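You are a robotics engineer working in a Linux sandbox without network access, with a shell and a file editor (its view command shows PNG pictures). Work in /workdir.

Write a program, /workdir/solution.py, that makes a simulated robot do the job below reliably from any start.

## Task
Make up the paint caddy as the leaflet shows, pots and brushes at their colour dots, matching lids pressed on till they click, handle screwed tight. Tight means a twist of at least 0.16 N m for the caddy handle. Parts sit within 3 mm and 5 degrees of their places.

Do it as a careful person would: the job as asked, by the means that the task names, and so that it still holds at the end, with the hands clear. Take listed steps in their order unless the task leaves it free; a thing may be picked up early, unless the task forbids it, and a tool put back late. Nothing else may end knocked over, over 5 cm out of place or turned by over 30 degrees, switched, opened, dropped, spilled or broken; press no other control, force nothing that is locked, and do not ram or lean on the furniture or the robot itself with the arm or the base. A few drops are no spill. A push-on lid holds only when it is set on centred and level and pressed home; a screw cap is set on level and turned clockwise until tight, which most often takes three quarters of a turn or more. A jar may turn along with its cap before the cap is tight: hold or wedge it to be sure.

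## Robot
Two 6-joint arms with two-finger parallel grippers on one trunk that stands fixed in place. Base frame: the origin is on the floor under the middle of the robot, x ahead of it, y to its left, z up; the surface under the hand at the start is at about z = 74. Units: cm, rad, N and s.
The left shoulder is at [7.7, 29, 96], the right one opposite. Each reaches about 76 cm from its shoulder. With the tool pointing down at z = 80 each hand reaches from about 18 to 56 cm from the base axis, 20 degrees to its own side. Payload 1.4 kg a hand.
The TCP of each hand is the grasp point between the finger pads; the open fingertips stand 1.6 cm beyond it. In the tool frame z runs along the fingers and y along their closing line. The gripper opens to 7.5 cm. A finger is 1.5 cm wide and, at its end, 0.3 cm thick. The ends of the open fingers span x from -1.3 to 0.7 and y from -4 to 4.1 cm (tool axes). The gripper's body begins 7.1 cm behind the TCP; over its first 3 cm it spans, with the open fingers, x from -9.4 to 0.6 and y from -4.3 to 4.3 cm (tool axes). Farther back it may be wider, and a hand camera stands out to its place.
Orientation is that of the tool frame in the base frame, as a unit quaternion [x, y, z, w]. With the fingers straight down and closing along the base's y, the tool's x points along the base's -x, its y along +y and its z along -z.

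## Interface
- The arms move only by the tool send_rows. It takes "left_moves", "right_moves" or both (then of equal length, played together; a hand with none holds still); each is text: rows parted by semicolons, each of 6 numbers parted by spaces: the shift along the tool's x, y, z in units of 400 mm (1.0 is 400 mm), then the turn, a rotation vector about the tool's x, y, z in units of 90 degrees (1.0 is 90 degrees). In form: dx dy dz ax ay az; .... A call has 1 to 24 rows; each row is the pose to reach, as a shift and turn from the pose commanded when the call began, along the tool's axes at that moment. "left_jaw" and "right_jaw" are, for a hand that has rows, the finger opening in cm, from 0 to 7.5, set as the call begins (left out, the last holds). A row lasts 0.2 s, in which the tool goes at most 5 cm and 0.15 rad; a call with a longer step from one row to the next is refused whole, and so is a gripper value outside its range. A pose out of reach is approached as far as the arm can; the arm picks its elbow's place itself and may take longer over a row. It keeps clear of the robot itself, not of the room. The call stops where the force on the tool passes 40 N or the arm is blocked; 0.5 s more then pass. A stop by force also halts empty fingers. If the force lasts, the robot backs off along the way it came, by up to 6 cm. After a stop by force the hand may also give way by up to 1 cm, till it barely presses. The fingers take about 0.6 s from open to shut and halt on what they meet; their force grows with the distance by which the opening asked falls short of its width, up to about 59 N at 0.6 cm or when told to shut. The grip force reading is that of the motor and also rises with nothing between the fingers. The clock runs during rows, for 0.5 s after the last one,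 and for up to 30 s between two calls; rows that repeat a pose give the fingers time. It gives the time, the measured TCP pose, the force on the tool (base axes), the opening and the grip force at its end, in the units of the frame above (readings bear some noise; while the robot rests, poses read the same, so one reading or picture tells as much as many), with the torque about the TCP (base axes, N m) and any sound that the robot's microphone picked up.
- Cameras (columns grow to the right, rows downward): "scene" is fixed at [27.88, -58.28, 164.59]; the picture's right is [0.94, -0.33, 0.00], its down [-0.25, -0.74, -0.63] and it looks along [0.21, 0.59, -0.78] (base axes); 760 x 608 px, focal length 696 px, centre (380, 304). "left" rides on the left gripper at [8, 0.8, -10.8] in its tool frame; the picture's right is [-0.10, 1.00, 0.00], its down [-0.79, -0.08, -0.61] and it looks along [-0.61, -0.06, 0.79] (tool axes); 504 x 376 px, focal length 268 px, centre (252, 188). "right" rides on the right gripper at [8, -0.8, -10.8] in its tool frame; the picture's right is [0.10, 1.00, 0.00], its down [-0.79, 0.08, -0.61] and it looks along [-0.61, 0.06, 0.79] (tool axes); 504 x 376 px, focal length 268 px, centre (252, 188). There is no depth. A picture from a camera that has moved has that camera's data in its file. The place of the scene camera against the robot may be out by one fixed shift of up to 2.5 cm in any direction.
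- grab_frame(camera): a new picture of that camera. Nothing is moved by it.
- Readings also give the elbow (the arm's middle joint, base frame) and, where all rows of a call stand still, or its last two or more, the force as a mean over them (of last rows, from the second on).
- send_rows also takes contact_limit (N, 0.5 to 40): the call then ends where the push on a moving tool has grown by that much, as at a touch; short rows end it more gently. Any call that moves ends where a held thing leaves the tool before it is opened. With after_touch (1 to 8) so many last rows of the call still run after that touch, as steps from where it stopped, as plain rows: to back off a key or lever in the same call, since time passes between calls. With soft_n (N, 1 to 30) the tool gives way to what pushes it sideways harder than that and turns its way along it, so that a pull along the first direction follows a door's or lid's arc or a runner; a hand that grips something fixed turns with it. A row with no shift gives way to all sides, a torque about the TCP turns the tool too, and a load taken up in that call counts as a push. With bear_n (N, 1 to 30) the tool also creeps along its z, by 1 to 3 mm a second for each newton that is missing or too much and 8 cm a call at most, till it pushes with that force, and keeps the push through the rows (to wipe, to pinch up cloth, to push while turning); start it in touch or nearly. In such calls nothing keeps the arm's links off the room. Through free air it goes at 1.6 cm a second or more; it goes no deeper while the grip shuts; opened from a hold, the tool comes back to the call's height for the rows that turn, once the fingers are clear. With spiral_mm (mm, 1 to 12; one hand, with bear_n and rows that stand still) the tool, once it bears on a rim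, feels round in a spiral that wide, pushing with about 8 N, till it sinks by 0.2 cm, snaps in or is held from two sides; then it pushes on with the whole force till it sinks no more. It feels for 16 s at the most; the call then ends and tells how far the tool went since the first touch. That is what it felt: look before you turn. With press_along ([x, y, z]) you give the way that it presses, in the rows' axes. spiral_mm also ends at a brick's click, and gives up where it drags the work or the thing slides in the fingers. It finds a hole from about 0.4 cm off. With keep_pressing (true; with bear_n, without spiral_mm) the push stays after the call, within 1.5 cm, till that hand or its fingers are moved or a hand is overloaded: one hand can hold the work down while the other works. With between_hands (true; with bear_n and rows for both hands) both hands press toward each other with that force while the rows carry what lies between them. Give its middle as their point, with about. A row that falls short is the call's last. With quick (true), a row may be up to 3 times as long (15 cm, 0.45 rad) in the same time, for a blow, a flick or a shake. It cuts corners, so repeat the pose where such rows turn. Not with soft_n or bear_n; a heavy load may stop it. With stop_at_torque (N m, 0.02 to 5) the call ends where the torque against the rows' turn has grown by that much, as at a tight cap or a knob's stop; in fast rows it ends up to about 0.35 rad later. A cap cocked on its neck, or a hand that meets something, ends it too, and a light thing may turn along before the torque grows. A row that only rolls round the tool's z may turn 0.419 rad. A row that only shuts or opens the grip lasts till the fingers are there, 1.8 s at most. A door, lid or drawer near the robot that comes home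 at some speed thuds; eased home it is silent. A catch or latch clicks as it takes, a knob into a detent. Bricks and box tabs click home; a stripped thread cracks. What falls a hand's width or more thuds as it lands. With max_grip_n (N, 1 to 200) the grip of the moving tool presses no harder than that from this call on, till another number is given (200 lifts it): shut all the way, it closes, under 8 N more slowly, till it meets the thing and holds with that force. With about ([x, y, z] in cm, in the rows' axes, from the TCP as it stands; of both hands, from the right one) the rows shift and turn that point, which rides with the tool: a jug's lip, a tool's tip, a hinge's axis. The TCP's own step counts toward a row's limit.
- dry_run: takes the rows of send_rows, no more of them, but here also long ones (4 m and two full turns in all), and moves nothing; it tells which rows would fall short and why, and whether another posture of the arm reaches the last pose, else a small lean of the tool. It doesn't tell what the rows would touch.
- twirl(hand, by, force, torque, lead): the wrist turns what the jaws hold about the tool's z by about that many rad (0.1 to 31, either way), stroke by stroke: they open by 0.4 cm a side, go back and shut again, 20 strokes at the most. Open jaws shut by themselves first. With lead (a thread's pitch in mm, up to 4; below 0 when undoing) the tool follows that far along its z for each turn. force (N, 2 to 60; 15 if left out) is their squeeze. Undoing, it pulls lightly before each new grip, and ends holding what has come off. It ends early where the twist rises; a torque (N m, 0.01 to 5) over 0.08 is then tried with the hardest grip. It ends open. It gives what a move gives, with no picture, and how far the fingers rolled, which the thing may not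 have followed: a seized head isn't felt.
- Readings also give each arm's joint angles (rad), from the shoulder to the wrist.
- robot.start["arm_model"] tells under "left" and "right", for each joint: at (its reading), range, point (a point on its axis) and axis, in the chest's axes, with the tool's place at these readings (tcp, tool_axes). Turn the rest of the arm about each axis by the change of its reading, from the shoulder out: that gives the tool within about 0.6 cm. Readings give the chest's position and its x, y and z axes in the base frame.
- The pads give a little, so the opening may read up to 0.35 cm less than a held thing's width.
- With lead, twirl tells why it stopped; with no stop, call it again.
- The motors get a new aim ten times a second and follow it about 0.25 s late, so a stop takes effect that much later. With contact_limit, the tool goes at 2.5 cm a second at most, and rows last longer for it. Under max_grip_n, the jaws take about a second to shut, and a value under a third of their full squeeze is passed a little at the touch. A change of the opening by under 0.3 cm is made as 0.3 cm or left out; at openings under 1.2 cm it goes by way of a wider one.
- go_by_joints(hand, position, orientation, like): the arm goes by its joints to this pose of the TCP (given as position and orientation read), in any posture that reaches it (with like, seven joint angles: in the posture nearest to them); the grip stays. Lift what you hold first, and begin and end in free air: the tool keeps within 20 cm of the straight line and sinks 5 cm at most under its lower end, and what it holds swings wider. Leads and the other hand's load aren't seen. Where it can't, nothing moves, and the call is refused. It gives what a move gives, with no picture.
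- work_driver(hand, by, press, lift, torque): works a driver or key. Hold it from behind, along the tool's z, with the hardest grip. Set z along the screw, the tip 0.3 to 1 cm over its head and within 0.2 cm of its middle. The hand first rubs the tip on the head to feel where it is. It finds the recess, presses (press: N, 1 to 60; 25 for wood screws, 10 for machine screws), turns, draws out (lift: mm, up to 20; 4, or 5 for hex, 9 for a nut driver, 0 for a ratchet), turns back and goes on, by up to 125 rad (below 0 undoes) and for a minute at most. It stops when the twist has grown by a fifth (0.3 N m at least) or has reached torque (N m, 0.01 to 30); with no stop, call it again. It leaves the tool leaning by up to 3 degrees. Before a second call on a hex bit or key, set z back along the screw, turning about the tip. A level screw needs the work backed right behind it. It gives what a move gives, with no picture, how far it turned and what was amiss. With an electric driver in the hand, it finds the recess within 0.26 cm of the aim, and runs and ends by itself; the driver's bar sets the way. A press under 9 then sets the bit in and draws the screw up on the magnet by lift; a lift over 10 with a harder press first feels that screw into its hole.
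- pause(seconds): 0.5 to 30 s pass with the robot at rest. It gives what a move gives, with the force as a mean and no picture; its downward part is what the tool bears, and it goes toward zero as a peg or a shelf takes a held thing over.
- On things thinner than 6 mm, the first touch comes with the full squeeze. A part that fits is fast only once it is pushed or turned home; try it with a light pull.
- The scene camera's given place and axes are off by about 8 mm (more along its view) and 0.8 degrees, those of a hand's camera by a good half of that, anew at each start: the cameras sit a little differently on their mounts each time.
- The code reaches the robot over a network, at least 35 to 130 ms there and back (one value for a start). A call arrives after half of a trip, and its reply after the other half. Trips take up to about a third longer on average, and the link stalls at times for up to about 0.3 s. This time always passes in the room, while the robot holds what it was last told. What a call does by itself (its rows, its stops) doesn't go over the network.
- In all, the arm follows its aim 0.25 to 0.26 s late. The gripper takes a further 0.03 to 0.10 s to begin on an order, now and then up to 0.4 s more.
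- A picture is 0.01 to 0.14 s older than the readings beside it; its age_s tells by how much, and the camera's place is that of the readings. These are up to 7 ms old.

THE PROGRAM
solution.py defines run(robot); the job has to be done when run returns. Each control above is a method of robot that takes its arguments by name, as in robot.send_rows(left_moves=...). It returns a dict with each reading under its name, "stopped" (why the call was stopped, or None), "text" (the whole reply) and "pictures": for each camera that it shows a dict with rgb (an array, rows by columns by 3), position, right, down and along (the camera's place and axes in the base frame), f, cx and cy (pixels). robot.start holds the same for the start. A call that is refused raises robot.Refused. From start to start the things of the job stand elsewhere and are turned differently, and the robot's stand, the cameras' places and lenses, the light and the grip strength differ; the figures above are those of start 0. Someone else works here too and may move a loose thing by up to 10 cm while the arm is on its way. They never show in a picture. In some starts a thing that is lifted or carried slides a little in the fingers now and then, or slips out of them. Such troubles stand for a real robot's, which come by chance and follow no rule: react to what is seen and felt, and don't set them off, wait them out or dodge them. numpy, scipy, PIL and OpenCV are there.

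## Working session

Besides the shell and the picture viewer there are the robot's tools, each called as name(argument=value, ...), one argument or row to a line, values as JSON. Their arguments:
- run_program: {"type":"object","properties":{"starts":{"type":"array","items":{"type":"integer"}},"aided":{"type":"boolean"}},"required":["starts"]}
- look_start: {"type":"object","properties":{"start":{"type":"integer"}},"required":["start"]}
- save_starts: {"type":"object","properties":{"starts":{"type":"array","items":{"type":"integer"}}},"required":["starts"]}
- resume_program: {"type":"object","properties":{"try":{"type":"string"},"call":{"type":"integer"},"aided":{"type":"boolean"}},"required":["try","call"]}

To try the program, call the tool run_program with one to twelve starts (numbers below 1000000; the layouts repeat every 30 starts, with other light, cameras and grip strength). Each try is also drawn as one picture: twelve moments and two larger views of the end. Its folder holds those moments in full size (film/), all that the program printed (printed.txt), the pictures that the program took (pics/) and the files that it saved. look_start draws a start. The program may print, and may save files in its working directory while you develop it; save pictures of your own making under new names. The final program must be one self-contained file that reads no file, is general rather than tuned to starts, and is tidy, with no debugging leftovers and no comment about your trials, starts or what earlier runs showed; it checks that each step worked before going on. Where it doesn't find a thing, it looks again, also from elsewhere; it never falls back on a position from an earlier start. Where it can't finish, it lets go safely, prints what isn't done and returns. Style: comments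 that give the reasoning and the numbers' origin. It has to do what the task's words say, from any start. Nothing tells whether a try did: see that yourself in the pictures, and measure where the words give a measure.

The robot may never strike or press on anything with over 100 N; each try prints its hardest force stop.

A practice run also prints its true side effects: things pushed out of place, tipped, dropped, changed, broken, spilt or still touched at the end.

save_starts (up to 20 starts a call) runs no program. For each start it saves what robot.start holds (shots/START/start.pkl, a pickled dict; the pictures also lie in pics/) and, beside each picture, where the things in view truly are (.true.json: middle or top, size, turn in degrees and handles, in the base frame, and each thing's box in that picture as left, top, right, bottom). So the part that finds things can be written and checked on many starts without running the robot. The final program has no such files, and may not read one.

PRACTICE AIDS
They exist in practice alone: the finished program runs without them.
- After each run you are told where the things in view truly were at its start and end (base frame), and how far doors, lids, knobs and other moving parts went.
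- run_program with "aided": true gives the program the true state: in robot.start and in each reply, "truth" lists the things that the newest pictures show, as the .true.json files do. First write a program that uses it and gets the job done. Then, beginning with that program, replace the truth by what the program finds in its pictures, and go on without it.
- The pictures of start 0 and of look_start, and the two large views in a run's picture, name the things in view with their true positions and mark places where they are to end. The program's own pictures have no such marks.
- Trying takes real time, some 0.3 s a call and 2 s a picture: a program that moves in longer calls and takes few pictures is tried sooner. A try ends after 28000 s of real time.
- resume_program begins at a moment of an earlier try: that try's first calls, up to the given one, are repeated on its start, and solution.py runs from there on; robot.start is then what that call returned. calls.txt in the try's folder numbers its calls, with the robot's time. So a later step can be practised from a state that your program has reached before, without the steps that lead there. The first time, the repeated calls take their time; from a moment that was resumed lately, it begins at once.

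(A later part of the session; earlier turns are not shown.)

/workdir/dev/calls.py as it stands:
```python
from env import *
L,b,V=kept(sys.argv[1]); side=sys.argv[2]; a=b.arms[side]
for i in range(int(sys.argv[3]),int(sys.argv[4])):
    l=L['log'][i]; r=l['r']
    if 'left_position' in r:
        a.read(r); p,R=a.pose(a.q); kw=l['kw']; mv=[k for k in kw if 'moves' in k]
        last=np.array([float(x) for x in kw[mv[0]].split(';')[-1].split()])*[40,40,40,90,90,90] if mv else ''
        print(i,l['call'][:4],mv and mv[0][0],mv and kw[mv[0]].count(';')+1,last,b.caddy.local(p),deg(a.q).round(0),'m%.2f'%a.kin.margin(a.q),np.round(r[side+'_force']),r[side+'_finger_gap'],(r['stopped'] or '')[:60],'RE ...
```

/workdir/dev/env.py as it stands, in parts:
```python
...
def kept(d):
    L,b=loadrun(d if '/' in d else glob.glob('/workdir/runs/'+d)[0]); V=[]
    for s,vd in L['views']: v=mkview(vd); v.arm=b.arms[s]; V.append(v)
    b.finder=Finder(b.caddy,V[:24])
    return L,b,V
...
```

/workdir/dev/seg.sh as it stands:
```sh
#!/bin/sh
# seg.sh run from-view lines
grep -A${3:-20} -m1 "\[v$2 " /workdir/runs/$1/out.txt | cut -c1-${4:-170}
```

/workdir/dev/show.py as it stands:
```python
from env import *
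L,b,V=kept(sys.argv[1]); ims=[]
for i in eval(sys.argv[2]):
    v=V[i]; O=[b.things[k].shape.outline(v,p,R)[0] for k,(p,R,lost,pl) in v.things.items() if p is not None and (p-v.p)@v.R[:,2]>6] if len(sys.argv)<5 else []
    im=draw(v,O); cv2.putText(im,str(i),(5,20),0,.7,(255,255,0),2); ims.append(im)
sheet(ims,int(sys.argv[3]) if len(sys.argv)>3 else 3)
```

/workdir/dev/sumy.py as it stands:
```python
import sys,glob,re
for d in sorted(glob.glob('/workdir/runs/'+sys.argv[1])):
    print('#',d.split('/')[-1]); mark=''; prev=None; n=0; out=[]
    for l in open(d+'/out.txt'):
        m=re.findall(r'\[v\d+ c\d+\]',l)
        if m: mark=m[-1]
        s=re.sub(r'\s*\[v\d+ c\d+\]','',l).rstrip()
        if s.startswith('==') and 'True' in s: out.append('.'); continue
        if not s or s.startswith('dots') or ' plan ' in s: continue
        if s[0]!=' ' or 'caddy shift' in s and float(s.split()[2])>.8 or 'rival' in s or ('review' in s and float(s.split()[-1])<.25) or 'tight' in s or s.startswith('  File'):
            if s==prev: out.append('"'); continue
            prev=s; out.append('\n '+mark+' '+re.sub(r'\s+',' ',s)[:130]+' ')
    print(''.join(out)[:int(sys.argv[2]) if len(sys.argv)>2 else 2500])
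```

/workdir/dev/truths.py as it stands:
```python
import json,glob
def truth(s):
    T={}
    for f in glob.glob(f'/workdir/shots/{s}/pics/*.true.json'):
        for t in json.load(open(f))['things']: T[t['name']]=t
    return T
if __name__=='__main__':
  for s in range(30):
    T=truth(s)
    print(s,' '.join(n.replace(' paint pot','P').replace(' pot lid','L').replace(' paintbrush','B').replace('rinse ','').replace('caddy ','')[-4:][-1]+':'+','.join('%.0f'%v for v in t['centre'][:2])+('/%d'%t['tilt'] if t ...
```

run_program(
  starts=[131,132,134,135,136,137,138,139,140,141],
  aided=true,
)

```text
start 131: the program ran to its end; ended at 1432 s after 801 calls; force stops 0; side effects: none; picture: runs/023_start131/film.png
truly, at the start (base frame, cm): white paint pot middle [54.7, 28.0, 77.0], turned -90.0 degrees; yellow paint pot middle [48.2, 21.7, 77.0], turned -127.0 degrees; red paint pot middle [46.0, 41.7, 77.0], turned -13.0 degrees; blue paint pot middle [54.7, 20.0, 77.0], turned -90.0 degrees; green paint pot middle [31.7, 34.9, 76.1], turned 165.0 degrees; black paint pot middle [52.6, 38.5, 77.0], turned 70.0 degrees; orange paintbrush middle [61.2, -26.0, 83.3], turned -90.0 degrees; purple paintbrush middle [61.2, -22.0, 83.3], turned -90.0 degrees; teal paintbrush middle [61.2, -30.0, 83.3], turned -90.0 degrees; rinse beaker middle [67.1, -30.3, 78.2], turned 64.0 degrees; white pot lid middle [46.7, -30.0, 75.4], turned -90.0 degrees; yellow pot lid middle [54.2, -22.0, 75.4], turned -90.0 degrees; red pot lid middle [35.6, -31.9, 74.5], turned 43.0 degrees; blue pot lid middle [54.6, -40.5, 75.4], turned -30.0 degrees; green pot lid middle [37.6, -2.9, 74.5], turned -36.0 degrees; black pot lid middle [54.3, -29.2, 75.4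], turned -149.0 degrees
truly, at the end (base frame, cm): white paint pot middle [59.0, 10.0, 78.4], turned -100.0 degrees; yellow paint pot middle [59.0, 3.5, 78.4], turned -135.0 degrees; red paint pot middle [59.0, -2.9, 78.4], turned -73.0 degrees; blue paint pot middle [50.6, 9.9, 78.4], turned -106.0 degrees; green paint pot middle [50.6, 3.4, 78.4], turned 97.0 degrees; black paint pot middle [50.6, -2.9, 78.4], turned 20.0 degrees; orange paintbrush middle [60.0, -7.5, 84.0], turned -74.0 degrees; purple paintbrush middle [60.0, -10.3, 84.0], turned -15.0 degrees; teal paintbrush middle [60.0, -13.2, 84.0], turned -30.0 degrees; rinse beaker middle [51.3, -10.6, 79.6], turned 39.0 degrees; white pot lid middle [59.0, 10.0, 80.5], turned -74.0 degrees; yellow pot lid middle [59.0, 3.5, 80.5], turned -73.0 degrees; red pot lid middle [59.0, -2.9, 80.5], turned 110.0 degrees; blue pot lid middle [50.6, 9.9, 80.5], turned 22.0 degrees; green pot lid middle [50.6, 3.4, 80.5], turned -13.0 degrees; black pot lid middle [50.6, -2.9, 80.5], turned -125.0 degrees

start 132: the program ran to its end; ended at 1554 s after 921 calls; force stops 0; side effects: none; picture: runs/023_start132/film.png
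truly, at the start (base frame, cm): white paint pot middle [50.7, 40.5, 77.0], turned 176.0 degrees; yellow paint pot middle [40.9, 28.7, 76.1], turned 11.0 degrees; red paint pot middle [30.0, 47.2, 76.1], turned -122.0 degrees; blue paint pot middle [54.9, 32.7, 77.0], turned -163.0 degrees; green paint pot middle [32.6, 37.5, 76.1], turned -162.0 degrees; black paint pot middle [54.7, 51.0, 77.0], turned -90.0 degrees; orange paintbrush middle [61.2, -11.0, 83.3], turned -90.0 degrees; purple paintbrush middle [61.2, -7.0, 83.3], turned -90.0 degrees; teal paintbrush middle [61.2, -15.0, 83.3], turned -90.0 degrees; rinse beaker middle [70.5, -14.3, 78.2], turned 167.0 degrees; white pot lid middle [45.0, -11.8, 75.4], turned -173.0 degrees; yellow pot lid middle [51.8, -9.0, 75.4], turned 28.0 degrees; red pot lid middle [47.1, -26.5, 75.4], turned 50.0 degrees; blue pot lid middle [54.2, -23.0, 75.4], turned -90.0 degrees; green pot lid middle [30.8, 2.7, 74.5], turned 171.0 degrees; black pot lid middle [54.6, -17.0, 75.4], turned -130.0 degrees
truly, at the end (base frame, cm): white paint pot middle [58.9, 24.8, 78.4], turned 164.0 degrees; yellow paint pot middle [58.9, 18.3, 78.4], turned 5.0 degrees; red paint pot middle [58.9, 12.0, 78.4], turned 164.0 degrees; blue paint pot middle [50.6, 24.8, 78.4], turned -170.0 degrees; green paint pot middle [50.6, 18.2, 78.4], turned 169.0 degrees; black paint pot middle [50.5, 12.0, 78.4], turned -131.0 degrees; orange paintbrush middle [59.9, 7.3, 84.0], turned -53.0 degrees; purple paintbrush middle [59.9, 4.5, 84.0], turned -41.0 degrees; teal paintbrush middle [60.0, 1.7, 84.0], turned -40.0 degrees; rinse beaker middle [51.1, 4.3, 79.6], turned 149.0 degrees; white pot lid middle [58.9, 24.8, 80.5], turned -135.0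 degrees; yellow pot lid middle [58.9, 18.3, 80.5], turned 59.0 degrees; red pot lid middle [58.9, 12.0, 80.5], turned 85.0 degrees; blue pot lid middle [50.6, 24.8, 80.5], turned -59.0 degrees; green pot lid middle [50.6, 18.2, 80.5], turned -153.0 degrees; black pot lid middle [50.5, 12.0, 80.5], turned -105.0 degrees

start 134: the program ran to its end; ended at 2092 s after 1274 calls; force stops 0; side effects: none; picture: runs/023_start134/film.png
truly, at the start (base frame, cm): white paint pot middle [54.7, 38.0, 77.0], turned -90.0 degrees; yellow paint pot middle [38.7, 28.5, 75.8], turned 90.0 degrees; red paint pot middle [36.4, 47.3, 76.1], turned -149.0 degrees; blue paint pot middle [54.7, 30.0, 77.0], turned -90.0 degrees; green paint pot middle [25.0, 25.4, 76.1], turned -8.0 degrees; black paint pot middle [50.9, 45.1, 77.0], turned 115.0 degrees; orange paintbrush middle [61.2, -16.0, 83.3], turned -90.0 degrees; purple paintbrush middle [61.2, -12.0, 83.3], turned -90.0 degrees; teal paintbrush middle [61.2, -20.0, 83.3], turned -90.0 degrees; rinse beaker middle [67.5, -26.3, 78.2], turned -54.0 degrees; white pot lid middle [34.4, -12.9, 74.5], turned -11.0 degrees; yellow pot lid middle [54.2, -12.0, 75.4], turned -90.0 degrees; red pot lid middle [37.3, -27.5, 74.5], turned -116.0 degrees; blue pot lid middle [54.2, -28.0, 75.4], turned -90.0 degrees; green pot lid middle [46.7, -12.0, 75.4], turned -90.0 degrees; black pot lid middle [52.9, -19.3, 75.4], turned -28.0 degrees
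truly, at the end (base frame, cm): white paint pot middle [58.9, 19.9, 78.4], turned -106.0 degrees; yellow paint pot middle [58.9, 13.5, 78.4], turned -105.0 degrees; red paint pot middle [58.9, 7.1, 78.4], turned 160.0 degrees; blue paint pot middle [50.5, 20.1, 78.4], turned -101.0 degrees; green paint pot middle [50.5, 13.5, 78.4], turned 35.0 degrees; black paint pot middle [50.5, 7.2, 78.4], turned 60.0 degrees; orange paintbrush middle [59.9, 2.6, 84.0], turned -54.0 degrees; purple paintbrush middle [59.9, -0.2, 84.0], turned -37.0 degrees; teal paintbrush middle [59.9, -3.0, 84.0], turned 15.0 degrees; rinse beaker middle [51.1, -0.5, 79.6], turned -42.0 degrees; white pot lid middle [58.9, 19.9, 80.5], turned 36.0 degrees; yellow pot lid middle [58.9, 13.5, 80.5], turned -80.0 degrees; red pot lid middle [58.9, 7.1, 80.5], turned -60.0 degrees; blue pot lid middle [50.5, 20.1, 80.5], turned -54.0 degrees; green pot lid middle [50.5, 13.5, 80.5], turned -67.0 degrees; black pot lid middle [50.5, 7.2, 80.5], turned 3.0 degrees

start 135: the program ran to its end; ended at 1384 s after 825 calls; force stops 0; side effects: none; picture: runs/023_start135/film.png
truly, at the start (base frame, cm): white paint pot middle [52.4, 29.2, 77.0], turned -54.0 degrees; yellow paint pot middle [49.2, 19.1, 77.0], turned -120.0 degrees; red paint pot middle [29.8, 35.6, 76.1], turned 33.0 degrees; blue paint pot middle [54.7, 20.0, 77.0], turned -90.0 degrees; green paint pot middle [46.7, 28.0, 77.0], turned -90.0 degrees; black paint pot middle [52.2, 37.6, 77.0], turned -120.0 degrees; orange paintbrush middle [61.2, -26.0, 83.3], turned -90.0 degrees; purple paintbrush middle [61.2, -22.0, 83.3], turned -90.0 degrees; teal paintbrush middle [61.2, -30.0, 83.3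], turned -90.0 degrees; rinse beaker middle [70.1, -35.2, 78.2], turned -10.0 degrees; white pot lid middle [46.7, -30.0, 75.4], turned -90.0 degrees; yellow pot lid middle [54.7, -19.4, 75.4], turned -49.0 degrees; red pot lid middle [35.4, -43.4, 74.5], turned -6.0 degrees; blue pot lid middle [55.6, -40.1, 75.4], turned -92.0 degrees; green pot lid middle [31.7, -23.6, 74.5], turned 43.0 degrees; black pot lid middle [54.2, -30.0, 75.4], turned -90.0 degrees
truly, at the end (base frame, cm): white paint pot middle [59.0, 10.0, 78.4], turned -78.0 degrees; yellow paint pot middle [58.9, 3.6, 78.4], turned -134.0 degrees; red paint pot middle [58.9, -2.9, 78.4], turned -68.0 degrees; blue paint pot middle [50.6, 10.1, 78.4], turned -101.0 degrees; green paint pot middle [50.6, 3.6, 78.4], turned -118.0 degrees; black paint pot middle [50.4, -2.9, 78.4], turned -176.0 degrees; orange paintbrush middle [60.0, -7.4, 84.0], turned -53.0 degrees; purple paintbrush middle [59.9, -10.3, 84.0], turned -16.0 degrees; teal paintbrush middle [59.9, -13.1, 84.0], turned -15.0 degrees; rinse beaker middle [51.1, -10.5, 79.6], turned -2.0 degrees; white pot lid middle [59.0, 10.0, 80.5], turned -69.0 degrees; yellow pot lid middle [58.9, 3.6, 80.5], turned -39.0 degrees; red pot lid middle [58.9, -2.9, 80.5], turned 48.0 degrees; blue pot lid middle [50.6, 10.1, 80.5], turned -39.0 degrees; green pot lid middle [50.6, 3.6, 80.5], turned 37.0 degrees; black pot lid middle [50.4, -2.9, 80.5], turned -61.0 degrees

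start 136: the program ran to its end; ended at 1512 s after 879 calls; force stops 0; side effects: none; picture: runs/023_start136/film.png
truly, at the start (base frame, cm): white paint pot middle [54.7, 28.0, 77.0], turned -90.0 degrees; yellow paint pot middle [40.1, 21.3, 76.1], turned 135.0 degrees; red paint pot middle [30.3, 41.1, 76.1], turned -46.0 degrees; blue paint pot middle [53.8, 22.4, 77.0], turned -6.0 degrees; green paint pot middle [39.2, 33.5, 76.1], turned 47.0 degrees; black paint pot middle [48.7, 37.4, 77.0], turned -176.0 degrees; orange paintbrush middle [61.2, -26.0, 83.3], turned -90.0 degrees; purple paintbrush middle [61.2, -22.0, 83.3], turned -90.0 degrees; teal paintbrush middle [61.2, -30.0, 83.3], turned -90.0 degrees; rinse beaker middle [66.8, -38.3, 78.2], turned -55.0 degrees; white pot lid middle [45.3, -31.6, 75.4], turned -53.0 degrees; yellow pot lid middle [50.7, -23.2, 75.4], turned -119.0 degrees; red pot lid middle [25.8, -33.1, 74.5], turned -53.0 degrees; blue pot lid middle [55.9, -36.6, 75.4], turned -49.0 degrees; green pot lid middle [43.4, -23.5, 75.4], turned 153.0 degrees; black pot lid middle [54.2, -30.0, 75.4], turned -90.0 degrees
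truly, at the end (base frame, cm): white paint pot middle [58.8, 9.8, 78.4], turned -57.0 degrees; yellow paint pot middle [59.0, 3.5, 78.4], turned 115.0 degrees; red paint pot middle [59.0, -2.9, 78.4], turned -133.0 degrees; blue paint pot middle [50.6, 9.9, 78.4], turned -26.0 degrees; green paint pot middle [50.6, 3.5, 78.4], turned 12.0 degrees; black paint pot middle [50.6, -2.9, 78.4], turned 137.0 degrees; orange paintbrush middle [60.1, -7.5, 84.0], turned -48.0 degrees; purple paintbrush middle [60.0, -10.3, 84.0], turned -18.0 degrees; teal paintbrush middle [60.1, -13.1, 84.0], turned -16.0 degrees; rinse beaker middle [51.2, -10.6, 79.6], turned -34.0 degrees; white pot lid middle [58.8, 9.8, 80.5], turned -32.0 degrees; yellow pot lid middle [59.0, 3.5, 80.5], turned -98.0 degrees; red pot lid middle [59.0, -2.9, 80.5], turned 51.0 degrees; blue pot lid middle [50.6, 9.9, 80.5], turned 2.0 degrees; green pot lid middle [50.6, 3.5, 80.5], turned 174.0 degrees; black pot lid middle [50.6, -2.9, 80.5], turned -57.0 degrees

start 137: the program ran to its end; ended at 1473 s after 871 calls; force stops 0; side effects: none; picture: runs/023_start137/film.png
truly, at the start (base frame, cm): white paint pot middle [52.9, 33.1, 77.0], turned -21.0 degrees; yellow paint pot middle [45.0, 28.8, 77.0], turned 53.0 degrees; red paint pot middle [29.7, 46.0, 76.1], turned -47.0 degrees; blue paint pot middle [53.4, 26.9, 77.0], turned -30.0 degrees; green paint pot middle [37.5, 26.8, 76.1], turned -94.0 degrees; black paint pot middle [49.3, 46.0, 77.0], turned 55.0 degrees; orange paintbrush middle [61.2, -16.0, 83.3], turned -90.0 degrees; purple paintbrush middle [61.2, -12.0, 83.3], turned -90.0 degrees; teal paintbrush middle [61.2, -20.0, 83.3], turned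 -90.0 degrees; rinse beaker middle [68.9, -23.4, 78.2], turned 130.0 degrees; white pot lid middle [44.1, -18.1, 75.4], turned 147.0 degrees; yellow pot lid middle [54.9, -10.6, 75.4], turned -19.0 degrees; red pot lid middle [46.4, -31.8, 75.4], turned 38.0 degrees; blue pot lid middle [54.2, -28.0, 75.4], turned -90.0 degrees; green pot lid middle [44.7, -9.3, 75.4], turned -141.0 degrees; black pot lid middle [54.2, -20.0, 75.4], turned -90.0 degrees
truly, at the end (base frame, cm): white paint pot middle [59.0, 19.7, 78.4], turned -34.0 degrees; yellow paint pot middle [58.9, 13.2, 78.4], turned 37.0 degrees; red paint pot middle [58.9, 6.9, 78.4], turned -132.0 degrees; blue paint pot middle [50.6, 19.8, 78.4], turned -39.0 degrees; green paint pot middle [50.6, 13.2, 78.4], turned -108.0 degrees; black paint pot middle [50.6, 7.0, 78.4], turned 14.0 degrees; orange paintbrush middle [60.0, 2.2, 84.0], turned -52.0 degrees; purple paintbrush middle [60.0, -0.6, 84.0], turned -45.0 degrees; teal paintbrush middle [59.9, -3.4, 84.0], turned -31.0 degrees; rinse beaker middle [51.1, -0.7, 79.6], turned 114.0 degrees; white pot lid middle [59.0, 19.7, 80.5], turned -177.0 degrees; yellow pot lid middle [58.9, 13.2, 80.5], turned -25.0 degrees; red pot lid middle [58.9, 6.9, 80.5], turned 69.0 degrees; blue pot lid middle [50.6, 19.8, 80.5], turned -40.0 degrees; green pot lid middle [50.6, 13.2, 80.5], turned -137.0 degrees; black pot lid middle [50.6, 7.0, 80.5], turned -66.0 degrees

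start 138: the program ran to its end; ended at 1318 s after 750 calls; force stops 0; side effects: none; picture: runs/023_start138/film.png
truly, at the start (base frame, cm): white paint pot middle [55.5, 39.7, 77.0], turned -50.0 degrees; yellow paint pot middle [36.7, 20.1, 76.1], turned 81.0 degrees; red paint pot middle [32.9, 42.2, 76.1], turned -130.0 degrees; blue paint pot middle [52.4, 32.1, 77.0], turned -126.0 degrees; green paint pot middle [45.5, 37.1, 77.0], turned -17.0 degrees; black paint pot middle [53.2, 46.3, 77.0], turned -32.0 degrees; orange paintbrush middle [61.2, -16.0, 83.3], turned -90.0 degrees; purple paintbrush middle [61.2, -12.0, 83.3], turned -90.0 degrees; teal paintbrush middle [61.2, -20.0, 83.3], turned -90.0 degrees; rinse beaker middle [66.3, -26.9, 78.2], turned 177.0 degrees; white pot lid middle [47.5, -18.0, 75.4], turned -11.0 degrees; yellow pot lid middle [54.9, -9.2, 75.4], turned -71.0 degrees; red pot lid middle [32.9, -28.7, 74.5], turned -92.0 degrees; blue pot lid middle [54.5, -30.9, 75.4], turned -58.0 degrees; green pot lid middle [32.3, -14.4, 74.5], turned 22.0 degrees; black pot lid middle [54.2, -20.0, 75.4], turned -90.0 degrees
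truly, at the end (base frame, cm): white paint pot middle [58.8, 19.9, 78.4], turned -89.0 degrees; yellow paint pot middle [58.9, 13.4, 78.4], turned 77.0 degrees; red paint pot middle [58.9, 7.0, 78.4], turned 165.0 degrees; blue paint pot middle [50.4, 20.0, 78.4], turned -143.0 degrees; green paint pot middle [50.4, 13.5, 78.4], turned -44.0 degrees; black paint pot middle [50.5, 7.2, 78.4], turned -79.0 degrees; orange paintbrush middle [59.8, 2.5, 84.0], turned -55.0 degrees; purple paintbrush middle [59.9, -0.3, 84.0], turned -34.0 degrees; teal paintbrush middle [59.9, -3.1, 84.0], turned -24.0 degrees; rinse beaker middle [51.1, -0.6, 79.6], turned -174.0 degrees; white pot lid middle [58.8, 19.9, 80.5], turned 27.0 degrees; yellow pot lid middle [58.9, 13.4, 80.5], turned -87.0 degrees; red pot lid middle [58.9, 7.0, 80.5], turned -60.0 degrees; blue pot lid middle [50.4, 20.0, 80.5], turned 3.0 degrees; green pot lid middle [50.4, 13.5, 80.5], turned 57.0 degrees; black pot lid middle [50.5, 7.2, 80.5], turned -61.0 degrees

start 139: the program ran to its end; ended at 1358 s after 799 calls; force stops 0; side effects: none; picture: runs/023_start139/film.png
truly, at the start (base frame, cm): white paint pot middle [54.7, 38.0, 77.0], turned -90.0 degrees; yellow paint pot middle [46.7, 30.0, 77.0], turned -90.0 degrees; red paint pot middle [50.5, 52.2, 77.0], turned -95.0 degrees; blue paint pot middle [54.1, 29.0, 77.0], turned 69.0 degrees; green paint pot middle [46.8, 40.3, 77.0], turned 129.0 degrees; black paint pot middle [54.7, 46.0, 77.0], turned -90.0 degrees; orange paintbrush middle [61.2, -16.0, 83.3], turned -90.0 degrees; purple paintbrush middle [61.2, -12.0, 83.3], turned -90.0 degrees; teal paintbrush middle [61.2, -20.0, 83.3],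 turned -90.0 degrees; rinse beaker middle [64.2, -25.9, 78.2], turned -25.0 degrees; white pot lid middle [30.4, -12.8, 74.5], turned -49.0 degrees; yellow pot lid middle [55.8, -12.6, 75.4], turned -92.0 degrees; red pot lid middle [38.8, -23.0, 74.5], turned -174.0 degrees; blue pot lid middle [54.7, -30.4, 75.4], turned 55.0 degrees; green pot lid middle [28.4, -2.0, 74.5], turned -60.0 degrees; black pot lid middle [54.4, -21.4, 75.4], turned -40.0 degrees
truly, at the end (base frame, cm): white paint pot middle [59.1, 19.8, 78.4], turned -99.0 degrees; yellow paint pot middle [59.1, 13.4, 78.4], turned -104.0 degrees; red paint pot middle [58.8, 7.1, 78.4], turned -148.0 degrees; blue paint pot middle [50.7, 20.0, 78.4], turned 46.0 degrees; green paint pot middle [50.7, 13.5, 78.4], turned 101.0 degrees; black paint pot middle [50.6, 7.2, 78.4], turned -132.0 degrees; orange paintbrush middle [60.1, 2.5, 84.0], turned -53.0 degrees; purple paintbrush middle [60.0, -0.3, 84.0], turned -35.0 degrees; teal paintbrush middle [60.0, -3.1, 84.0], turned -24.0 degrees; rinse beaker middle [51.1, -0.5, 79.6], turned -48.0 degrees; white pot lid middle [59.1, 19.8, 80.5], turned 2.0 degrees; yellow pot lid middle [59.1, 13.4, 80.5], turned -74.0 degrees; red pot lid middle [58.8, 7.1, 80.5], turned -142.0 degrees; blue pot lid middle [50.7, 20.0, 80.5], turned 107.0 degrees; green pot lid middle [50.7, 13.5, 80.5], turned -22.0 degrees; black pot lid middle [50.6, 7.2, 80.5], turned -11.0 degrees

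start 140: the program ran to its end; ended at 2235 s after 1365 calls; force stops 0; side effects: none; picture: runs/023_start140/film.png
truly, at the start (base frame, cm): white paint pot middle [53.4, 35.8, 77.0], turned 101.0 degrees; yellow paint pot middle [44.1, 27.1, 77.0], turned -33.0 degrees; red paint pot middle [39.4, 48.0, 75.8], turned -94.0 degrees; blue paint pot middle [54.7, 30.0, 77.0], turned -90.0 degrees; green paint pot middle [30.7, 21.9, 76.1], turned -122.0 degrees; black paint pot middle [57.0, 56.7, 75.8], turned -4.0 degrees; orange paintbrush middle [61.2, -16.0, 83.3], turned -90.0 degrees; purple paintbrush middle [61.2, -12.0, 83.3], turned -90.0 degrees; teal paintbrush middle [61.2, -20.0, 83.3], turned -90.0 degrees; rinse beaker middle [70.0, -27.8, 78.2], turned 49.0 degrees; white pot lid middle [47.6, -16.2, 75.4], turned 177.0 degrees; yellow pot lid middle [55.4, -10.5, 75.4], turned -159.0 degrees; red pot lid middle [28.2, -15.9, 74.5], turned -14.0 degrees; blue pot lid middle [51.9, -29.3, 75.4], turned -70.0 degrees; green pot lid middle [31.3, -6.1, 74.5], turned -171.0 degrees; black pot lid middle [54.2, -20.0, 75.4], turned -90.0 degrees
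truly, at the end (base frame, cm): white paint pot middle [50.8, 23.2, 78.4], turned 91.0 degrees; yellow paint pot middle [52.5, 17.0, 78.4], turned -39.0 degrees; red paint pot middle [54.3, 10.8, 78.4], turned 74.0 degrees; blue paint pot middle [42.8, 21.1, 78.4], turned -86.0 degrees; green paint pot middle [44.5, 14.8, 78.4], turned -85.0 degrees; black paint pot middle [46.2, 8.7, 78.4], turned 2.0 degrees; orange paintbrush middle [56.7, 6.6, 84.0], turned -33.0 degrees; purple paintbrush middle [57.2, 4.0, 84.0], turned -21.0 degrees; teal paintbrush middle [58.3, 1.2, 84.0], turned -11.0 degrees; rinse beaker middle [48.8, 1.5, 79.6], turned 102.0 degrees; white pot lid middle [50.8, 23.2, 80.5], turned -127.0 degrees; yellow pot lid middle [52.5, 17.0, 80.5], turned -140.0 degrees; red pot lid middle [54.3, 10.8, 80.5], turned 44.0 degrees; blue pot lid middle [42.8, 21.1, 80.5], turned -10.0 degrees; green pot lid middle [44.5, 14.8, 80.5], turned -114.0 degrees; black pot lid middle [46.2, 8.7, 80.5], turned -50.0 degrees

start 141: the program ran to its end; ended at 1389 s after 823 calls; force stops 0; side effects: none; picture: runs/023_start141/film.png
truly, at the start (base frame, cm): white paint pot middle [51.8, 35.1, 77.0], turned 85.0 degrees; yellow paint pot middle [38.5, 21.4, 76.1], turned 20.0 degrees; red paint pot middle [38.1, 46.3, 76.1], turned 134.0 degrees; blue paint pot middle [54.7, 30.0, 77.0], turned -90.0 degrees; green paint pot middle [35.1, 33.0, 76.1], turned 153.0 degrees; black paint pot middle [50.2, 45.0, 77.0], turned -138.0 degrees; orange paintbrush middle [61.2, -16.0, 83.3], turned -90.0 degrees; purple paintbrush middle [61.2, -12.0, 83.3], turned -90.0 degrees; teal paintbrush middle [61.2, -20.0, 83.3],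 turned -90.0 degrees; rinse beaker middle [71.7, -24.4, 78.2], turned -39.0 degrees; white pot lid middle [46.7, -20.0, 75.4], turned -90.0 degrees; yellow pot lid middle [54.2, -12.0, 75.4], turned -90.0 degrees; red pot lid middle [32.9, -16.2, 74.5], turned -152.0 degrees; blue pot lid middle [55.9, -31.5, 75.4], turned 83.0 degrees; green pot lid middle [38.7, -8.4, 74.5], turned -128.0 degrees; black pot lid middle [54.2, -20.0, 75.4], turned -90.0 degrees
truly, at the end (base frame, cm): white paint pot middle [59.0, 19.8, 78.4], turned 90.0 degrees; yellow paint pot middle [59.0, 13.4, 78.4], turned 17.0 degrees; red paint pot middle [59.0, 7.0, 78.4], turned 81.0 degrees; blue paint pot middle [50.5, 19.9, 78.4], turned -100.0 degrees; green paint pot middle [50.6, 13.4, 78.4], turned 131.0 degrees; black paint pot middle [50.6, 7.1, 78.4], turned 174.0 degrees; orange paintbrush middle [59.9, 2.4, 84.0], turned -53.0 degrees; purple paintbrush middle [59.9, -0.4, 84.0], turned -35.0 degrees; teal paintbrush middle [60.0, -3.2, 84.0], turned -18.0 degrees; rinse beaker middle [51.1, -0.6, 79.6], turned -38.0 degrees; white pot lid middle [59.0, 19.8, 80.5], turned -50.0 degrees; yellow pot lid middle [59.0, 13.4, 80.5], turned -62.0 degrees; red pot lid middle [59.0, 7.0, 80.5], turned -114.0 degrees; blue pot lid middle [50.5, 19.9, 80.5], turned 122.0 degrees; green pot lid middle [50.6, 13.4, 80.5], turned -103.0 degrees; black pot lid middle [50.6, 7.1, 80.5], turned -71.0 degrees
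```

```bash
cd /workdir/dev; python sumy.py '023*' 1800
```

```text
# 023_start131
................
 [v106 c610]  tight 1450.0 [0.02 0.02 0.03 0.03 0.01 0.04 0.03 0.05 0.03 0.3 0.31 0.36] 0.1 .
 [v111 c799] The caddy is made up. 
# 023_start132
...............
 [v98 c566] the teal brush is not seen in its place 
 [v102 c580] there is no way to take the teal brush """"""
 [v102 c580] == teal brush False clock 978 
 [v111 c648]  tight 1460.0 [ 0.09 0.05 0.04 0.03 -0.01 0.06 0.04 -0.04 0.02 0.25 0.41 0.36] 0.08 .
 [v116 c886] there is no way to take the teal brush """""""""
 [v116 c886] == teal brush False clock 1516 
 [v120 c920] Not in place: teal brush 
# 023_start134

   caddy shift 0.81 [ 0.68 -0.08 0.21] 153 151 156 .
 [v31 c124]  rival 0.90 0.80 [ 0. -0.04 0.06] [-0. 1. -0.01] ........
 [v70 c362] the blue lid does not go over the neck of its pot """"......
 [v127 c729] the teal brush did not go into its place 
 [v133 c765] the teal brush sticks in its hole "
 [v138 c804] the right arm was stopped: out of reach "
 [v139 c813] the left arm was stopped: out of reach 
 [v139 c813] the right arm was stopped: out of reach "
 [v139 c813] the left arm was stopped: out of reach 
 [v139 c813] the right arm was stopped: out of reach ""
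 [v139 c813] == teal brush False clock 1352 
 [v140 c843] the right arm was stopped: out of reach 
 [v140 c843] the left arm was stopped: out of reach 
 [v140 c843] the right arm was stopped: out of reach 
 [v150 c914]  tight 1445.0 [ 0.06 0.02 0.01 -0.02 0.05 0.05 0.05 0.11 0.15 0.23 0.3 0.3 ] 0.08 .
 [v164 c1164] the teal brush is not seen in its place ".
 [v184 c1268] The caddy is made up. 
# 023_start135
................
 [v105 c623]  tight 1445.0 [0.07 0.05 0. 0. 0.04 0.03 0.05 0.11 0.18 0.24 0.3 0.32] 0.09 .
 [v110 c823] The caddy is made up. 
# 023_start136
................
 [v115 c677]  tight 1460.0 [0.03 0.04 0.01 0.06 0.05 0. 0.04 0.03 0.26 0.32 0.24 0.47] 0.09 .
 [v120 c877] The caddy is made up. 
# 023_start137
................
 [v106 c625]  tight 1460.0 [-0.02 0.02 0.02 0.06 -0.01 0.01 0.03 0.04 0.05 0.62 0.65 0.51] 0.11 .
 [v111 c870] The caddy is made up. 
# 023_start138
................
 [v100 c571]  tight 1450.0 [0.02 0.07 0.05 0.08 0.01 0.02 0. 0.01 0.08 0.27 0.29 0.33] 0.1 .
 [v105 c749] The caddy is made up. 
# 023_start139
................
 [v100 c588]  tight 1445.0 [0. 0.02 0.01 0.04 0.03 0.03 0.01 0.03 0.25 0.25 0.28 0.35] 0.09 .
 [v105 c798] The caddy is made up. 
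# 023_start140

 [v27 c103]  rival 0.92 0.80 [ 0. -0.02 -0.07] [-0.87 -0.49 0.01] ................
 [v118 c707] the handle does not get tight 
 [v127 c991] the way is out of reach 
 [v128 c996] there is no place to set the brown handle down """
 [v132 c1020] == brown handle False clock 1750 
 [v132 c1020] there is no place to set the brown handle down """""""
 [v144 c1072] == white lid False clock 1831 
 [v144 c1072] there is no place to set the brown handle down """"
 [v149 c1092] == yellow lid False clock 1856 
 [v149 c1092] there is no place to set the brown handle down """"
 [v154 c1112] == red lid False clock 1881 
 [v154 c1112] there is no place to set the brown handle down """"
 [v159 c1132] == blue lid False clock 1906 
 [v159 c1132] there is no place to set the brown handle down """"
 [v164 c1152] == green lid False clock 1931 
 [v164 c1152] there is no place to set the brown handle down """"
 [v169 c1172] == black lid False clock 1956 
 [v169 c1172] there is no place to set the brown handle down """"
 [v174 c1192] == grey beaker False clock 1982 
 [v174 c1192] there is no place to set the brown handle down """"
 [v179 c1212] == orange brush False clock 2007 
 [v179 c1212] there is no place to set the brown handle down """"
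 [v184 c1232] == purple brush False clock 2033 
 [v184 c1232] there is no place to set the brown handle down """"
 [v189 c1252] == teal brush False clock 2058 
 [v192 c1263] the brown handle is not seen where it should be ""
 [v201 c1300] there is no place to set the brown handle down """
 [v205 c1316] == brown handle False clock 2155 
 [v205 c1316] there is no place to set the brown handle down ""
 [v211 c1341]  caddy shift 9.97 [-6.36 2.28 -0. ] 177 178 280 
 [v212 c1344] Not in place: red pot, yellow pot, white pot, black pot, green pot, blue pot, red l
# 023_start141
................
 [v108 c622]  tight 1460.0 [ 0.03 0.04 0. -0.01 0.03 0.03 0.01 0.03 0.12 0.26 0.34 0.42] 0.08 .
 [v113 c822] The caddy is made up. 
```

```bash
cd /workdir/dev; ./seg.sh 023_start140 108 95 | cut -c1-190
```

```text
  [v108 c647]  held 59 66 [ 0.1  -0.07 -0.03] [0.6 0.2 0.8]
  [v109 c651]  held 67 67 [-0.    0.01  0.  ] [-0.  -0.  -0.2]
  down [0.04 0.09 0.19]
brown handle plan 4.3 right 4.1 55 120 1 None
  [v110 c662]  confirm 0.82 [ 0.38 -0.28  0.03] [ 0.84  0.87 -0.01]
  at [-0.01  0.05 -0.15] gap 3.07 40.8
  [v111 c670]  held 118 118 [ 0.21  0.04 -0.22] [-0.3  1.   0.5]
  [v112 c674]  held 115 117 [ 0.02 -0.01 -0.01] [ 0.   0.2 -0.1]
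  [v113 c678]  [v114 c681]  watched 2 117 133 [ 0.19 -0.13 -0.27] [ 0.58 -1.4  -0.21] [array([ 13., -24., -12.]), array([30., -9., -5.])] mid [-0.05 -0.    8.02]
  over [-0.02  0.05  0.58] [-0.33 -0.03  0.13]
  in [-0.11 -0.06 -0.25] [1. 1. 4.]
  in [ 0.16 -0.06 -0.2 ] [-2. -1.  2.]
  [v115 c692]  [v116 c695]  watched 2 103 125 [-0.16  0.35  0.33] [-0.64 -0.41  0.24] [array([ 13., -24., -11.]), array([30., -3., -5.])] mid [-0.4   0.2   7.67]
  over [-0.04 -0.02  0.7 ] [-0.2  -0.09  0.15]
  in [-0.03 -0.06  0.11] [ 0. -2.  3.]
  in [ 0.08  0.25 -0.78] [-2. -2.  4.]
  [v117 c704]  [v118 c707]  watched 2 93 110 [ 0.1  -0.27  0.01] [-0.18 -0.77 -0.15] [array([ 13., -24., -12.]), array([30., -4., -6.])] mid [-0.01 -0.02  5.87]
  foot [ 0.03 -0.09 -0.78]
  range [ 40. -15.]
  turn 15.0 [0 0 0 0]
  turn 70.0 [0.   0.02 0.04 0.01]
  turn 125.0 [0.01 0.03 0.02 0.04]
  turn 180.0 [0.04 0.01 0.01 0.02]
  turn 235.0 [0.02 0.01 0.   0.02]
  turn 290.0 [0.02 0.04 0.   0.04]
  turn 345.0 [0.04 0.01 0.04 0.07]
  turn 400.0 [0.07 0.03 0.01 0.01]
  turn 455.0 [ 0.01 -0.01  0.03  0.03]
  turn 510.0 [ 0.03 -0.01 -0.03  0.01]
  turn 565.0 [0.01 0.04 0.02 0.04]
  turn 620.0 [0.04 0.04 0.01 0.03]
  turn 675.0 [0.03 0.03 0.01 0.06]
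  turn 730.0 [0.06 0.01 0.07 0.03]
  turn 785.0 [ 0.03  0.03  0.02 -0.01]
  turn 840.0 [-0.01  0.02  0.04  0.01]
  turn 895.0 [0.01 0.   0.03 0.05]
  turn 950.0 [ 0.05 -0.02  0.03  0.02]
  turn 1005.0 [0.02 0.01 0.03 0.07]
  turn 1060.0 [0.07 0.03 0.03 0.04]
  turn 1115.0 [0.04 0.02 0.02 0.  ]
  turn 1170.0 [0.   0.04 0.02 0.07]
  turn 1225.0 [ 0.07  0.05  0.02 -0.01]
  turn 1280.0 [-0.01  0.01  0.02  0.03]
  turn 1335.0 [0.03 0.03 0.02 0.04]
  turn 1390.0 [0.04 0.01 0.07 0.01]
the handle does not get tight
  [v119 c954]  [v120 c957]  in place? brown handle 177 190 0.31 [ 0.02 -0.   -0.03] [-0. -0.  1.]
brown handle plan 3.1 left 4.1 40 350 1 None
  [v121 c960]  confirm 0.66 [-0.34 -0.03  0.07] [-0.03 -0.14 -7.52]
  at [-0.05 -0.07  0.16] gap 3.05 45.3
  [v122 c968]  held 122 138 [-0.4  -0.08  0.32] [ 0.7 -7.2 -0.8]
  look left 8 63
  [v123 c971]  held 108 120 [-0.6   0.01  0.42] [-0.1 -9.8  0.1]
  [v124 c975]  look right 16 111
  [v125 c978]  watched 2 85 94 [ 0.71 -0.16 -0.01] [-3.34 -6.91  0.04] [array([19., 19., -4.]), array([  5.,  26., -21.])] mid [-2.34  1.64  5.46]
  over [-3.24  0.63 -1.14] [-0.49  6.47  0.61]
  in [-3.24  0.63 -1.06] [12. -2.  3.]
  in [-3.26  0.62 -1.12] [-4.  4.  1.]
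  [v126 c988]  look right 28 85
  [v127 c991]  watched 2 95 100 [-0.02 -0.12 -0.1 ] [-1.58 -4.95  0.08] [array([20., 15., -4.]), array([ 13.,  24., -21.])] mid [-2.37  1.44  5.4 ]
  foot [-2.76  0.52 -1.25]
the way is out of reach
  look left 18 86
  [v128 c996]  held 85 96 [-0.19  0.02 -0.  ] [-0.5 -0.6  0.2]
there is no place to set the brown handle down
  look left 11 67
  [v129 c1002]  held 84 96 [0.05 0.01 0.  ] [0.1 0.6 0.2]
there is no place to set the brown handle down
  look left 10 84
  [v130 c1008]  held 77 92 [-0.16  0.    0.07] [-0.2 -2.   0.2]
there is no place to set the brown handle down
  look left 8 76
  [v131 c1014]  held 76 91 [-0.07  0.01  0.01] [-0.2 -1.2  0.2]
there is no place to set the brown handle down
  look left 8 93
  [v132 c1020]  held 75 87 [-0.1   0.01 -0.01] [-0.  -1.8 -0.1]
== brown handle False clock 1750
there is no place to set the brown handle down
  look left 9 82
  [v133 c1026]  held 75 86 [-0.09  0.02  0.  ] [-0.1 -1.4  0.1]
there is no place to set the brown handle down
  look left 8 81
  [v134 c1032]  held 72 82 [-0.17  0.01  0.01] [-0.  -2.5  0.1]
there is no place to set the brown handle down
  look left 7 66
  [v135 c1038]  held 70 81 [-0.03  0.01 -0.01] [-0.1 -0.5  0.1]
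  [v136 c1043]  [v137 c1046]  look right 12 78
  [v138 c1050]  look right 16 77
  [v139 c1053]  in place? red lid 56 192 0.00 [-0.04  0.33 -0.06] [-0.    0.01  1.  ]
    TRUE [-4.6  3.8  2.1] tilt 0 yaw 44.0 [79.9, 81.0]
  in place? yellow lid 47 193 0.00 [-0.34  0.07 -0.28] [0.04 0.   1.  ]
    TRUE [-6.4  3.6  2.1] tilt 0 yaw -140.0 [79.9, 81.0]
  in place? white lid 26 188 0.00 [ 0.04  0.07 -0.15] [-0.03 -0.01  1.  ]
    TRUE [-8.1  3.4  2.1] tilt 0 yaw -127.0 [79.9, 81.0]
  in place? black lid 83 220 0.00 [-0.19  0.26  0.01] [ 0.04 -0.01  1.  ]
    TRUE [-4.3  1.7  2.1] tilt 0 yaw -50.0 [79.9, 81.0]
```

View /workdir/runs/023_start140/film.png

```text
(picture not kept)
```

```bash
cd /workdir/dev; python calls.py 023_start140 right 925 955 | cut -c1-170; python - <<'E'
from env import *
L,b,V=kept('023_start140')
for i in range(940,953):
    r=L['log'][i]['r']; print(i,L['log'][i]['kw'].get('right_jaw'),r.get('right_finger_gap'),r.get('right_gripper_force'),[l for l in r['text'].split('\n') if not re.match(r'(left|right|clock|chest)',l)][:3] if (re:=__import__('re')) else '')
E
```

```text
925 send r 1 [0. 0. 0. 0. 0. 0.] [-0.16 -3.31 10.15] [ 33.  63.  43.  32. -37. -32.] m0.08 [-8. -5.  1.] 3.02  
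926 send r 2 [0. 0. 0. 0. 0. 0.] [-0.15 -3.31 10.15] [ 33.  63.  43.  32. -37. -32.] m0.08 [-8. -5.  0.] 3.02  
927 send r 6 [-2.02  0.02 -1.49 23.33 -2.34 14.51] [-0.25 -3.14 10.33] [ 37.  51.  67.   8. -16. -11.] m0.29 [8. 5. 1.] 3.02  
928 send r 5 [ 3.12  0.2   1.44 20.14  3.65 14.79] [-0.31 -3.17 10.12] [42. 49. 71.  5.  8.  7.] m0.32 [-6. -6.  1.] 3.02  
929 send r 1 [-0.02  0.01 -0.06  4.05 -0.23  2.86] [-0.3  -3.16 10.11] [43. 50. 70.  6. 14. 11.] m0.31 [-8. -7.  0.] 3.02  
930 send r 1 [-2.41  0.34 -1.18 -2.36 -3.41 -0.37] [-0.23 -3.22 10.23] [43. 49. 70.  6. 14. 11.] m0.31 [ 1.  2. -0.] 3.02  
931 send r 1 [0. 0. 0. 0. 0. 0.] [-0.19 -3.26 10.23] [43. 49. 70.  6. 14. 11.] m0.31 [ 0. -0.  0.] 4.62  
932 send r 19 [  1.55  -0.35   1.07 -45.42   3.09 -31.4 ] [ 0.01 -3.29 10.24] [ 33.  62.  45.  30. -36. -32.] m0.10 [-7. -2.  0.] 4.62  
933 send r 6 [-0.09  0.14  0.06 -0.15  0.01  0.17] [-0.16 -3.35 10.2 ] [ 33.  62.  44.  31. -37. -32.] m0.09 [-13.  -6.  -0.] 4.62  
934 send r 1 [0. 0. 0. 0. 0. 0.] [-0.12 -3.29 10.23] [ 33.  63.  42.  32. -37. -32.] m0.07 [-2. -2.  2.] 3.07  
935 send r 2 [0. 0. 0. 0. 0. 0.] [-0.12 -3.29 10.23] [ 33.  63.  42.  32. -37. -32.] m0.07 [-1. -0.  2.] 3.07  
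936 send r 6 [-2.06 -0.06 -1.52 23.45 -2.49 14.35] [-0.22 -3.12 10.41] [ 37.  51.  67.   9. -16. -11.] m0.29 [9. 5. 2.] 3.05  
937 send r 5 [ 3.05  0.19  1.43 20.14  3.64 14.79] [-0.24 -3.18 10.18] [42. 49. 71.  5.  9.  7.] m0.32 [-8. -8.  2.] 3.05  
938 send r 1 [-0.02  0.01 -0.06  4.05 -0.23  2.86] [-0.25 -3.17 10.17] [43. 50. 69.  7. 14. 11.] m0.31 [-8. -7.  1.] 3.05  
939 send r 1 [-2.45  0.31 -1.17 -2.37 -3.34 -0.36] [-0.15 -3.21 10.33] [43. 49. 69.  7. 14. 11.] m0.31 [ 2.  1. -1.] 3.05  
940 send r 1 [0. 0. 0. 0. 0. 0.] [-0.14 -3.22 10.33] [43. 49. 69.  7. 14. 11.] m0.31 [ 0. -1. -1.] 4.55  
941 send r 19 [  1.59  -0.33   1.04 -45.42   3.03 -31.42] [-0.09 -3.4  10.12] [ 33.  62.  44.  31. -37. -32.] m0.09 [-13.  -7.  -1.] 4.55  
942 send r 6 [-0.91 -0.75  0.15  1.56 -1.78 -1.93] [ 0.58 -3.05 10.82] [ 33.  62.  43.  30. -37. -33.] m0.08 [-0.  0.  2.] 4.55  
943 send r 1 [0. 0. 0. 0. 0. 0.] [ 0.19 -2.28 11.35] [ 33.  62.  43.  29. -39. -33.] m0.08 [-2. -2.  2.] 0.0  
944 send r 2 [0. 0. 0. 0. 0. 0.] [ 0.2  -2.27 11.35] [ 33.  62.  43.  29. -39. -33.] m0.08 [-3. -1.  1.] 0.0  
945 paus [] []  [ 0.2  -2.27 11.35] [ 33.  62.  43.  29. -39. -33.] m0.08 [-3. -1.  2.] 0.0  
946 paus [] []  [ 0.2  -2.27 11.35] [ 33.  62.  43.  29. -39. -33.] m0.08 [-3. -1.  2.] 0.0  
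947 send r 1 [-2.21  0.5  -0.66 -0.66 -2.19 -1.23] [ 0.1  -2.12 11.47] [ 33.  62.  43.  29. -39. -32.] m0.08 [-2. -0.  0.] 0.0  
948 send r 7 [-1.08  0.13 -0.86 -0.87  1.35  1.3 ] [ 0.06 -2.21 14.48] [ 33.  63.  33.  38. -39. -33.] m-0.01 [-11.  -6.  -3.] 0.0  
949 send r 24 [ 22.9   10.33 -52.75  55.85  29.    88.59] [-17.07 -56.07  23.18] [-24.  15.  78.  75.  -5.  -3.] m0.22 [ 7. -3.  4.] 0.0  
950 send r 7 [ 6.12 -5.56 -1.41  6.74  5.64 14.25] [-24.96 -59.02  23.12] [-34.   8.  88.  79.   0.   1.] m0.16 [ 5. -2.  3.] 0.0  
951 send l 16 [-14.43   5.24   4.18  28.24  19.51  43.7 ] [-25.   -59.02  23.1 ] [-34.   8.  88.  79.   0.   1.] m0.16 [ 5. -3.  2.] 0.0  
952 paus [] []  [-25.02 -59.01  23.1 ] [-34.   8.  88.  79.   0.   1.] m0.16 [ 4. -1.  2.] 0.0  
954 send l 17 [ -4.5   -7.45   0.5  -24.82  -4.33 -56.42] [-25.05 -59.01  23.09] [-34.   8.  88.  79.   0.   1.] m0.16 [ 4. -3.  1.] 0.0  
940 4.6 4.55 0.1 []
941 None 4.55 0.0 []
942 None 4.55 0.1 []
943 0.0 0.0 12.8 []
944 None 0.0 13.3 []
945 None 0.0 12.8 []
946 None 0.0 13.1 []
947 None 0.0 13.2 []
948 None 0.0 13.5 []
949 None 0.0 12.5 []
950 None 0.0 12.6 []
951 None 0.0 12.3 []
952 None 0.0 13.5 []
```

```bash
cd /workdir/dev; ./seg.sh 023_start132 93 32 | cut -c1-190; python show.py 023_start132 "(96,97,98,99,100,101)" 3; grep -n -B3 -A12 'c880\|c88[0-9]' ../runs/023_start132/out.txt | cut -c1-170 | head -30
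```

```text
  [v93 c536]  held 50 52 [ 0.25 -0.01 -0.14] [-0.1  1.6  0. ]
  [v94 c541]  [v95 c544]  watched 2 78 78 [ 0.04  0.77 -0.19] [ 0.64 -0.28  0.01] [array([ 10., -22.,  -4.]), array([ 26., -10.,  -8.])] mid [0.19 0.59 9.98]
    TRUE [0.1 0.6 9.9] tilt 0 yaw -38.0 [79.9, 96.7]
  over [0.03 0.04 0.46] [-0.3   0.18  0.07]
  in [-0.2   0.15 -0.44] [-1. -0.  2.]
  in [-0.01  0.26 -1.14] [-3. -0.  0.]
  in [ 0.01  0.29 -2.57] [2. 0. 3.]
  in [ 0.04  0.35 -3.06] [ 0. -0.  6.]
  [v96 c559]  in place? teal brush 57 57 0.64 [-0.07 -0.15  0.44] [-0.01 -0.02  1.  ]
    TRUE [-0.2 -0.1  5.6] tilt 2 yaw -40.0 [75.6, 92.4]
  [v97 c563]  [v98 c566]  in place? teal brush 130 139 0.68 [-0.34 -0.1   0.42] [-0.04 -0.01  1.  ]
    TRUE [-0.2 -0.1  5.6] tilt 2 yaw -40.0 [75.6, 92.4]
the teal brush is not seen in its place
teal brush plan 5.5 right 0.0 65 60 1 None
  [v99 c571]  confirm 0.80 [ 0.09  2.16 -0.09] [ 0.01 -0.1  -0.43]
teal brush plan 7.4 right 0.0 60 70 1 None
  [v100 c574]  confirm 0.79 [-0.16 -2.69  0.07] [-0.74 -1.33 -6.99]
teal brush plan 5.0 right 0.0 65 60 1 None
  [v101 c577]  confirm 0.64 [-0.9   0.63 -0.1 ] [ 0.51  1.07 -2.89]
teal brush plan 4.9 right 0.0 75 50 1 None
  [v102 c580]  confirm 0.79 [ 0.74  1.96 -0.1 ] [ 0.27  0.33 -3.83]
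there is no way to take the teal brush
there is no way to take the teal brush
there is no way to take the teal brush
there is no way to take the teal brush
there is no way to take the teal brush
there is no way to take the teal brush
there is no way to take the teal brush
== teal brush False clock 978
brown handle plan 9.2 left 4.1 85 310 1 None
  [v103 c600]  confirm 0.79 [ 0.24  0.01 -0.28] [ 0.14 -1.46 -0.61]
  at [-0.01  0.18  0.37] gap 3.01 42.4
  [v104 c610]  held 107 108 [ 0.31 -0.11 -0.19] [ 0.1  1.4 -1.1]
282-  tight 1460.0 [ 0.09  0.05  0.04  0.03 -0.01  0.06  0.04 -0.04  0.02  0.25  0.41  0.36] 0.08
283-  [v112 c870]  in place? brown handle 88 88 0.63 [-0.06  0.06 -0.05] [-0.  0.  1.]
284-== brown handle True clock 1438
285:  [v113 c876]  [v114 c879]  [v115 c883]  [v116 c886]  in place? red lid 143 163 0.69 [ 0.03  0.07 -0.  ] [0.01 0.   1.  ]
286-    TRUE [-0.   0.   2.1] tilt 0 yaw 85.0 [79.9, 81.0]
287-  in place? yellow lid 114 132 0.71 [ 0.02 -0.01  0.03] [ 0. -0.  1.]
288-    TRUE [-0.  -0.1  2.1] tilt 0 yaw 59.0 [79.9, 81.0]
289-  in place? white lid 139 150 0.80 [-0.03  0.07  0.07] [ 0.   -0.01  1.  ]
290-    TRUE [-0.   0.   2.1] tilt 0 yaw -135.0 [79.9, 81.0]
291-  in place? black lid 175 218 0.66 [ 0.06  0.1  -0.02] [ 0.   -0.01  1.  ]
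292-    TRUE [-0.   0.   2.1] tilt 0 yaw -105.0 [79.9, 81.0]
293-  in place? green lid 197 213 0.69 [ 0.08 -0.08  0.01] [0.01 0.   1.  ]
294-    TRUE [ 0.1 -0.2  2.1] tilt 0 yaw -153.0 [79.9, 81.0]
295-  in place? blue lid 192 213 0.78 [0.06 0.04 0.02] [0.01 0.   1.  ]
296-    TRUE [0.1 0.  2.1] tilt 0 yaw -59.0 [79.9, 81.0]
297-  in place? orange brush 138 138 0.85 [-0.01 -0.02 -0.25] [-0. -0.  1.]
```

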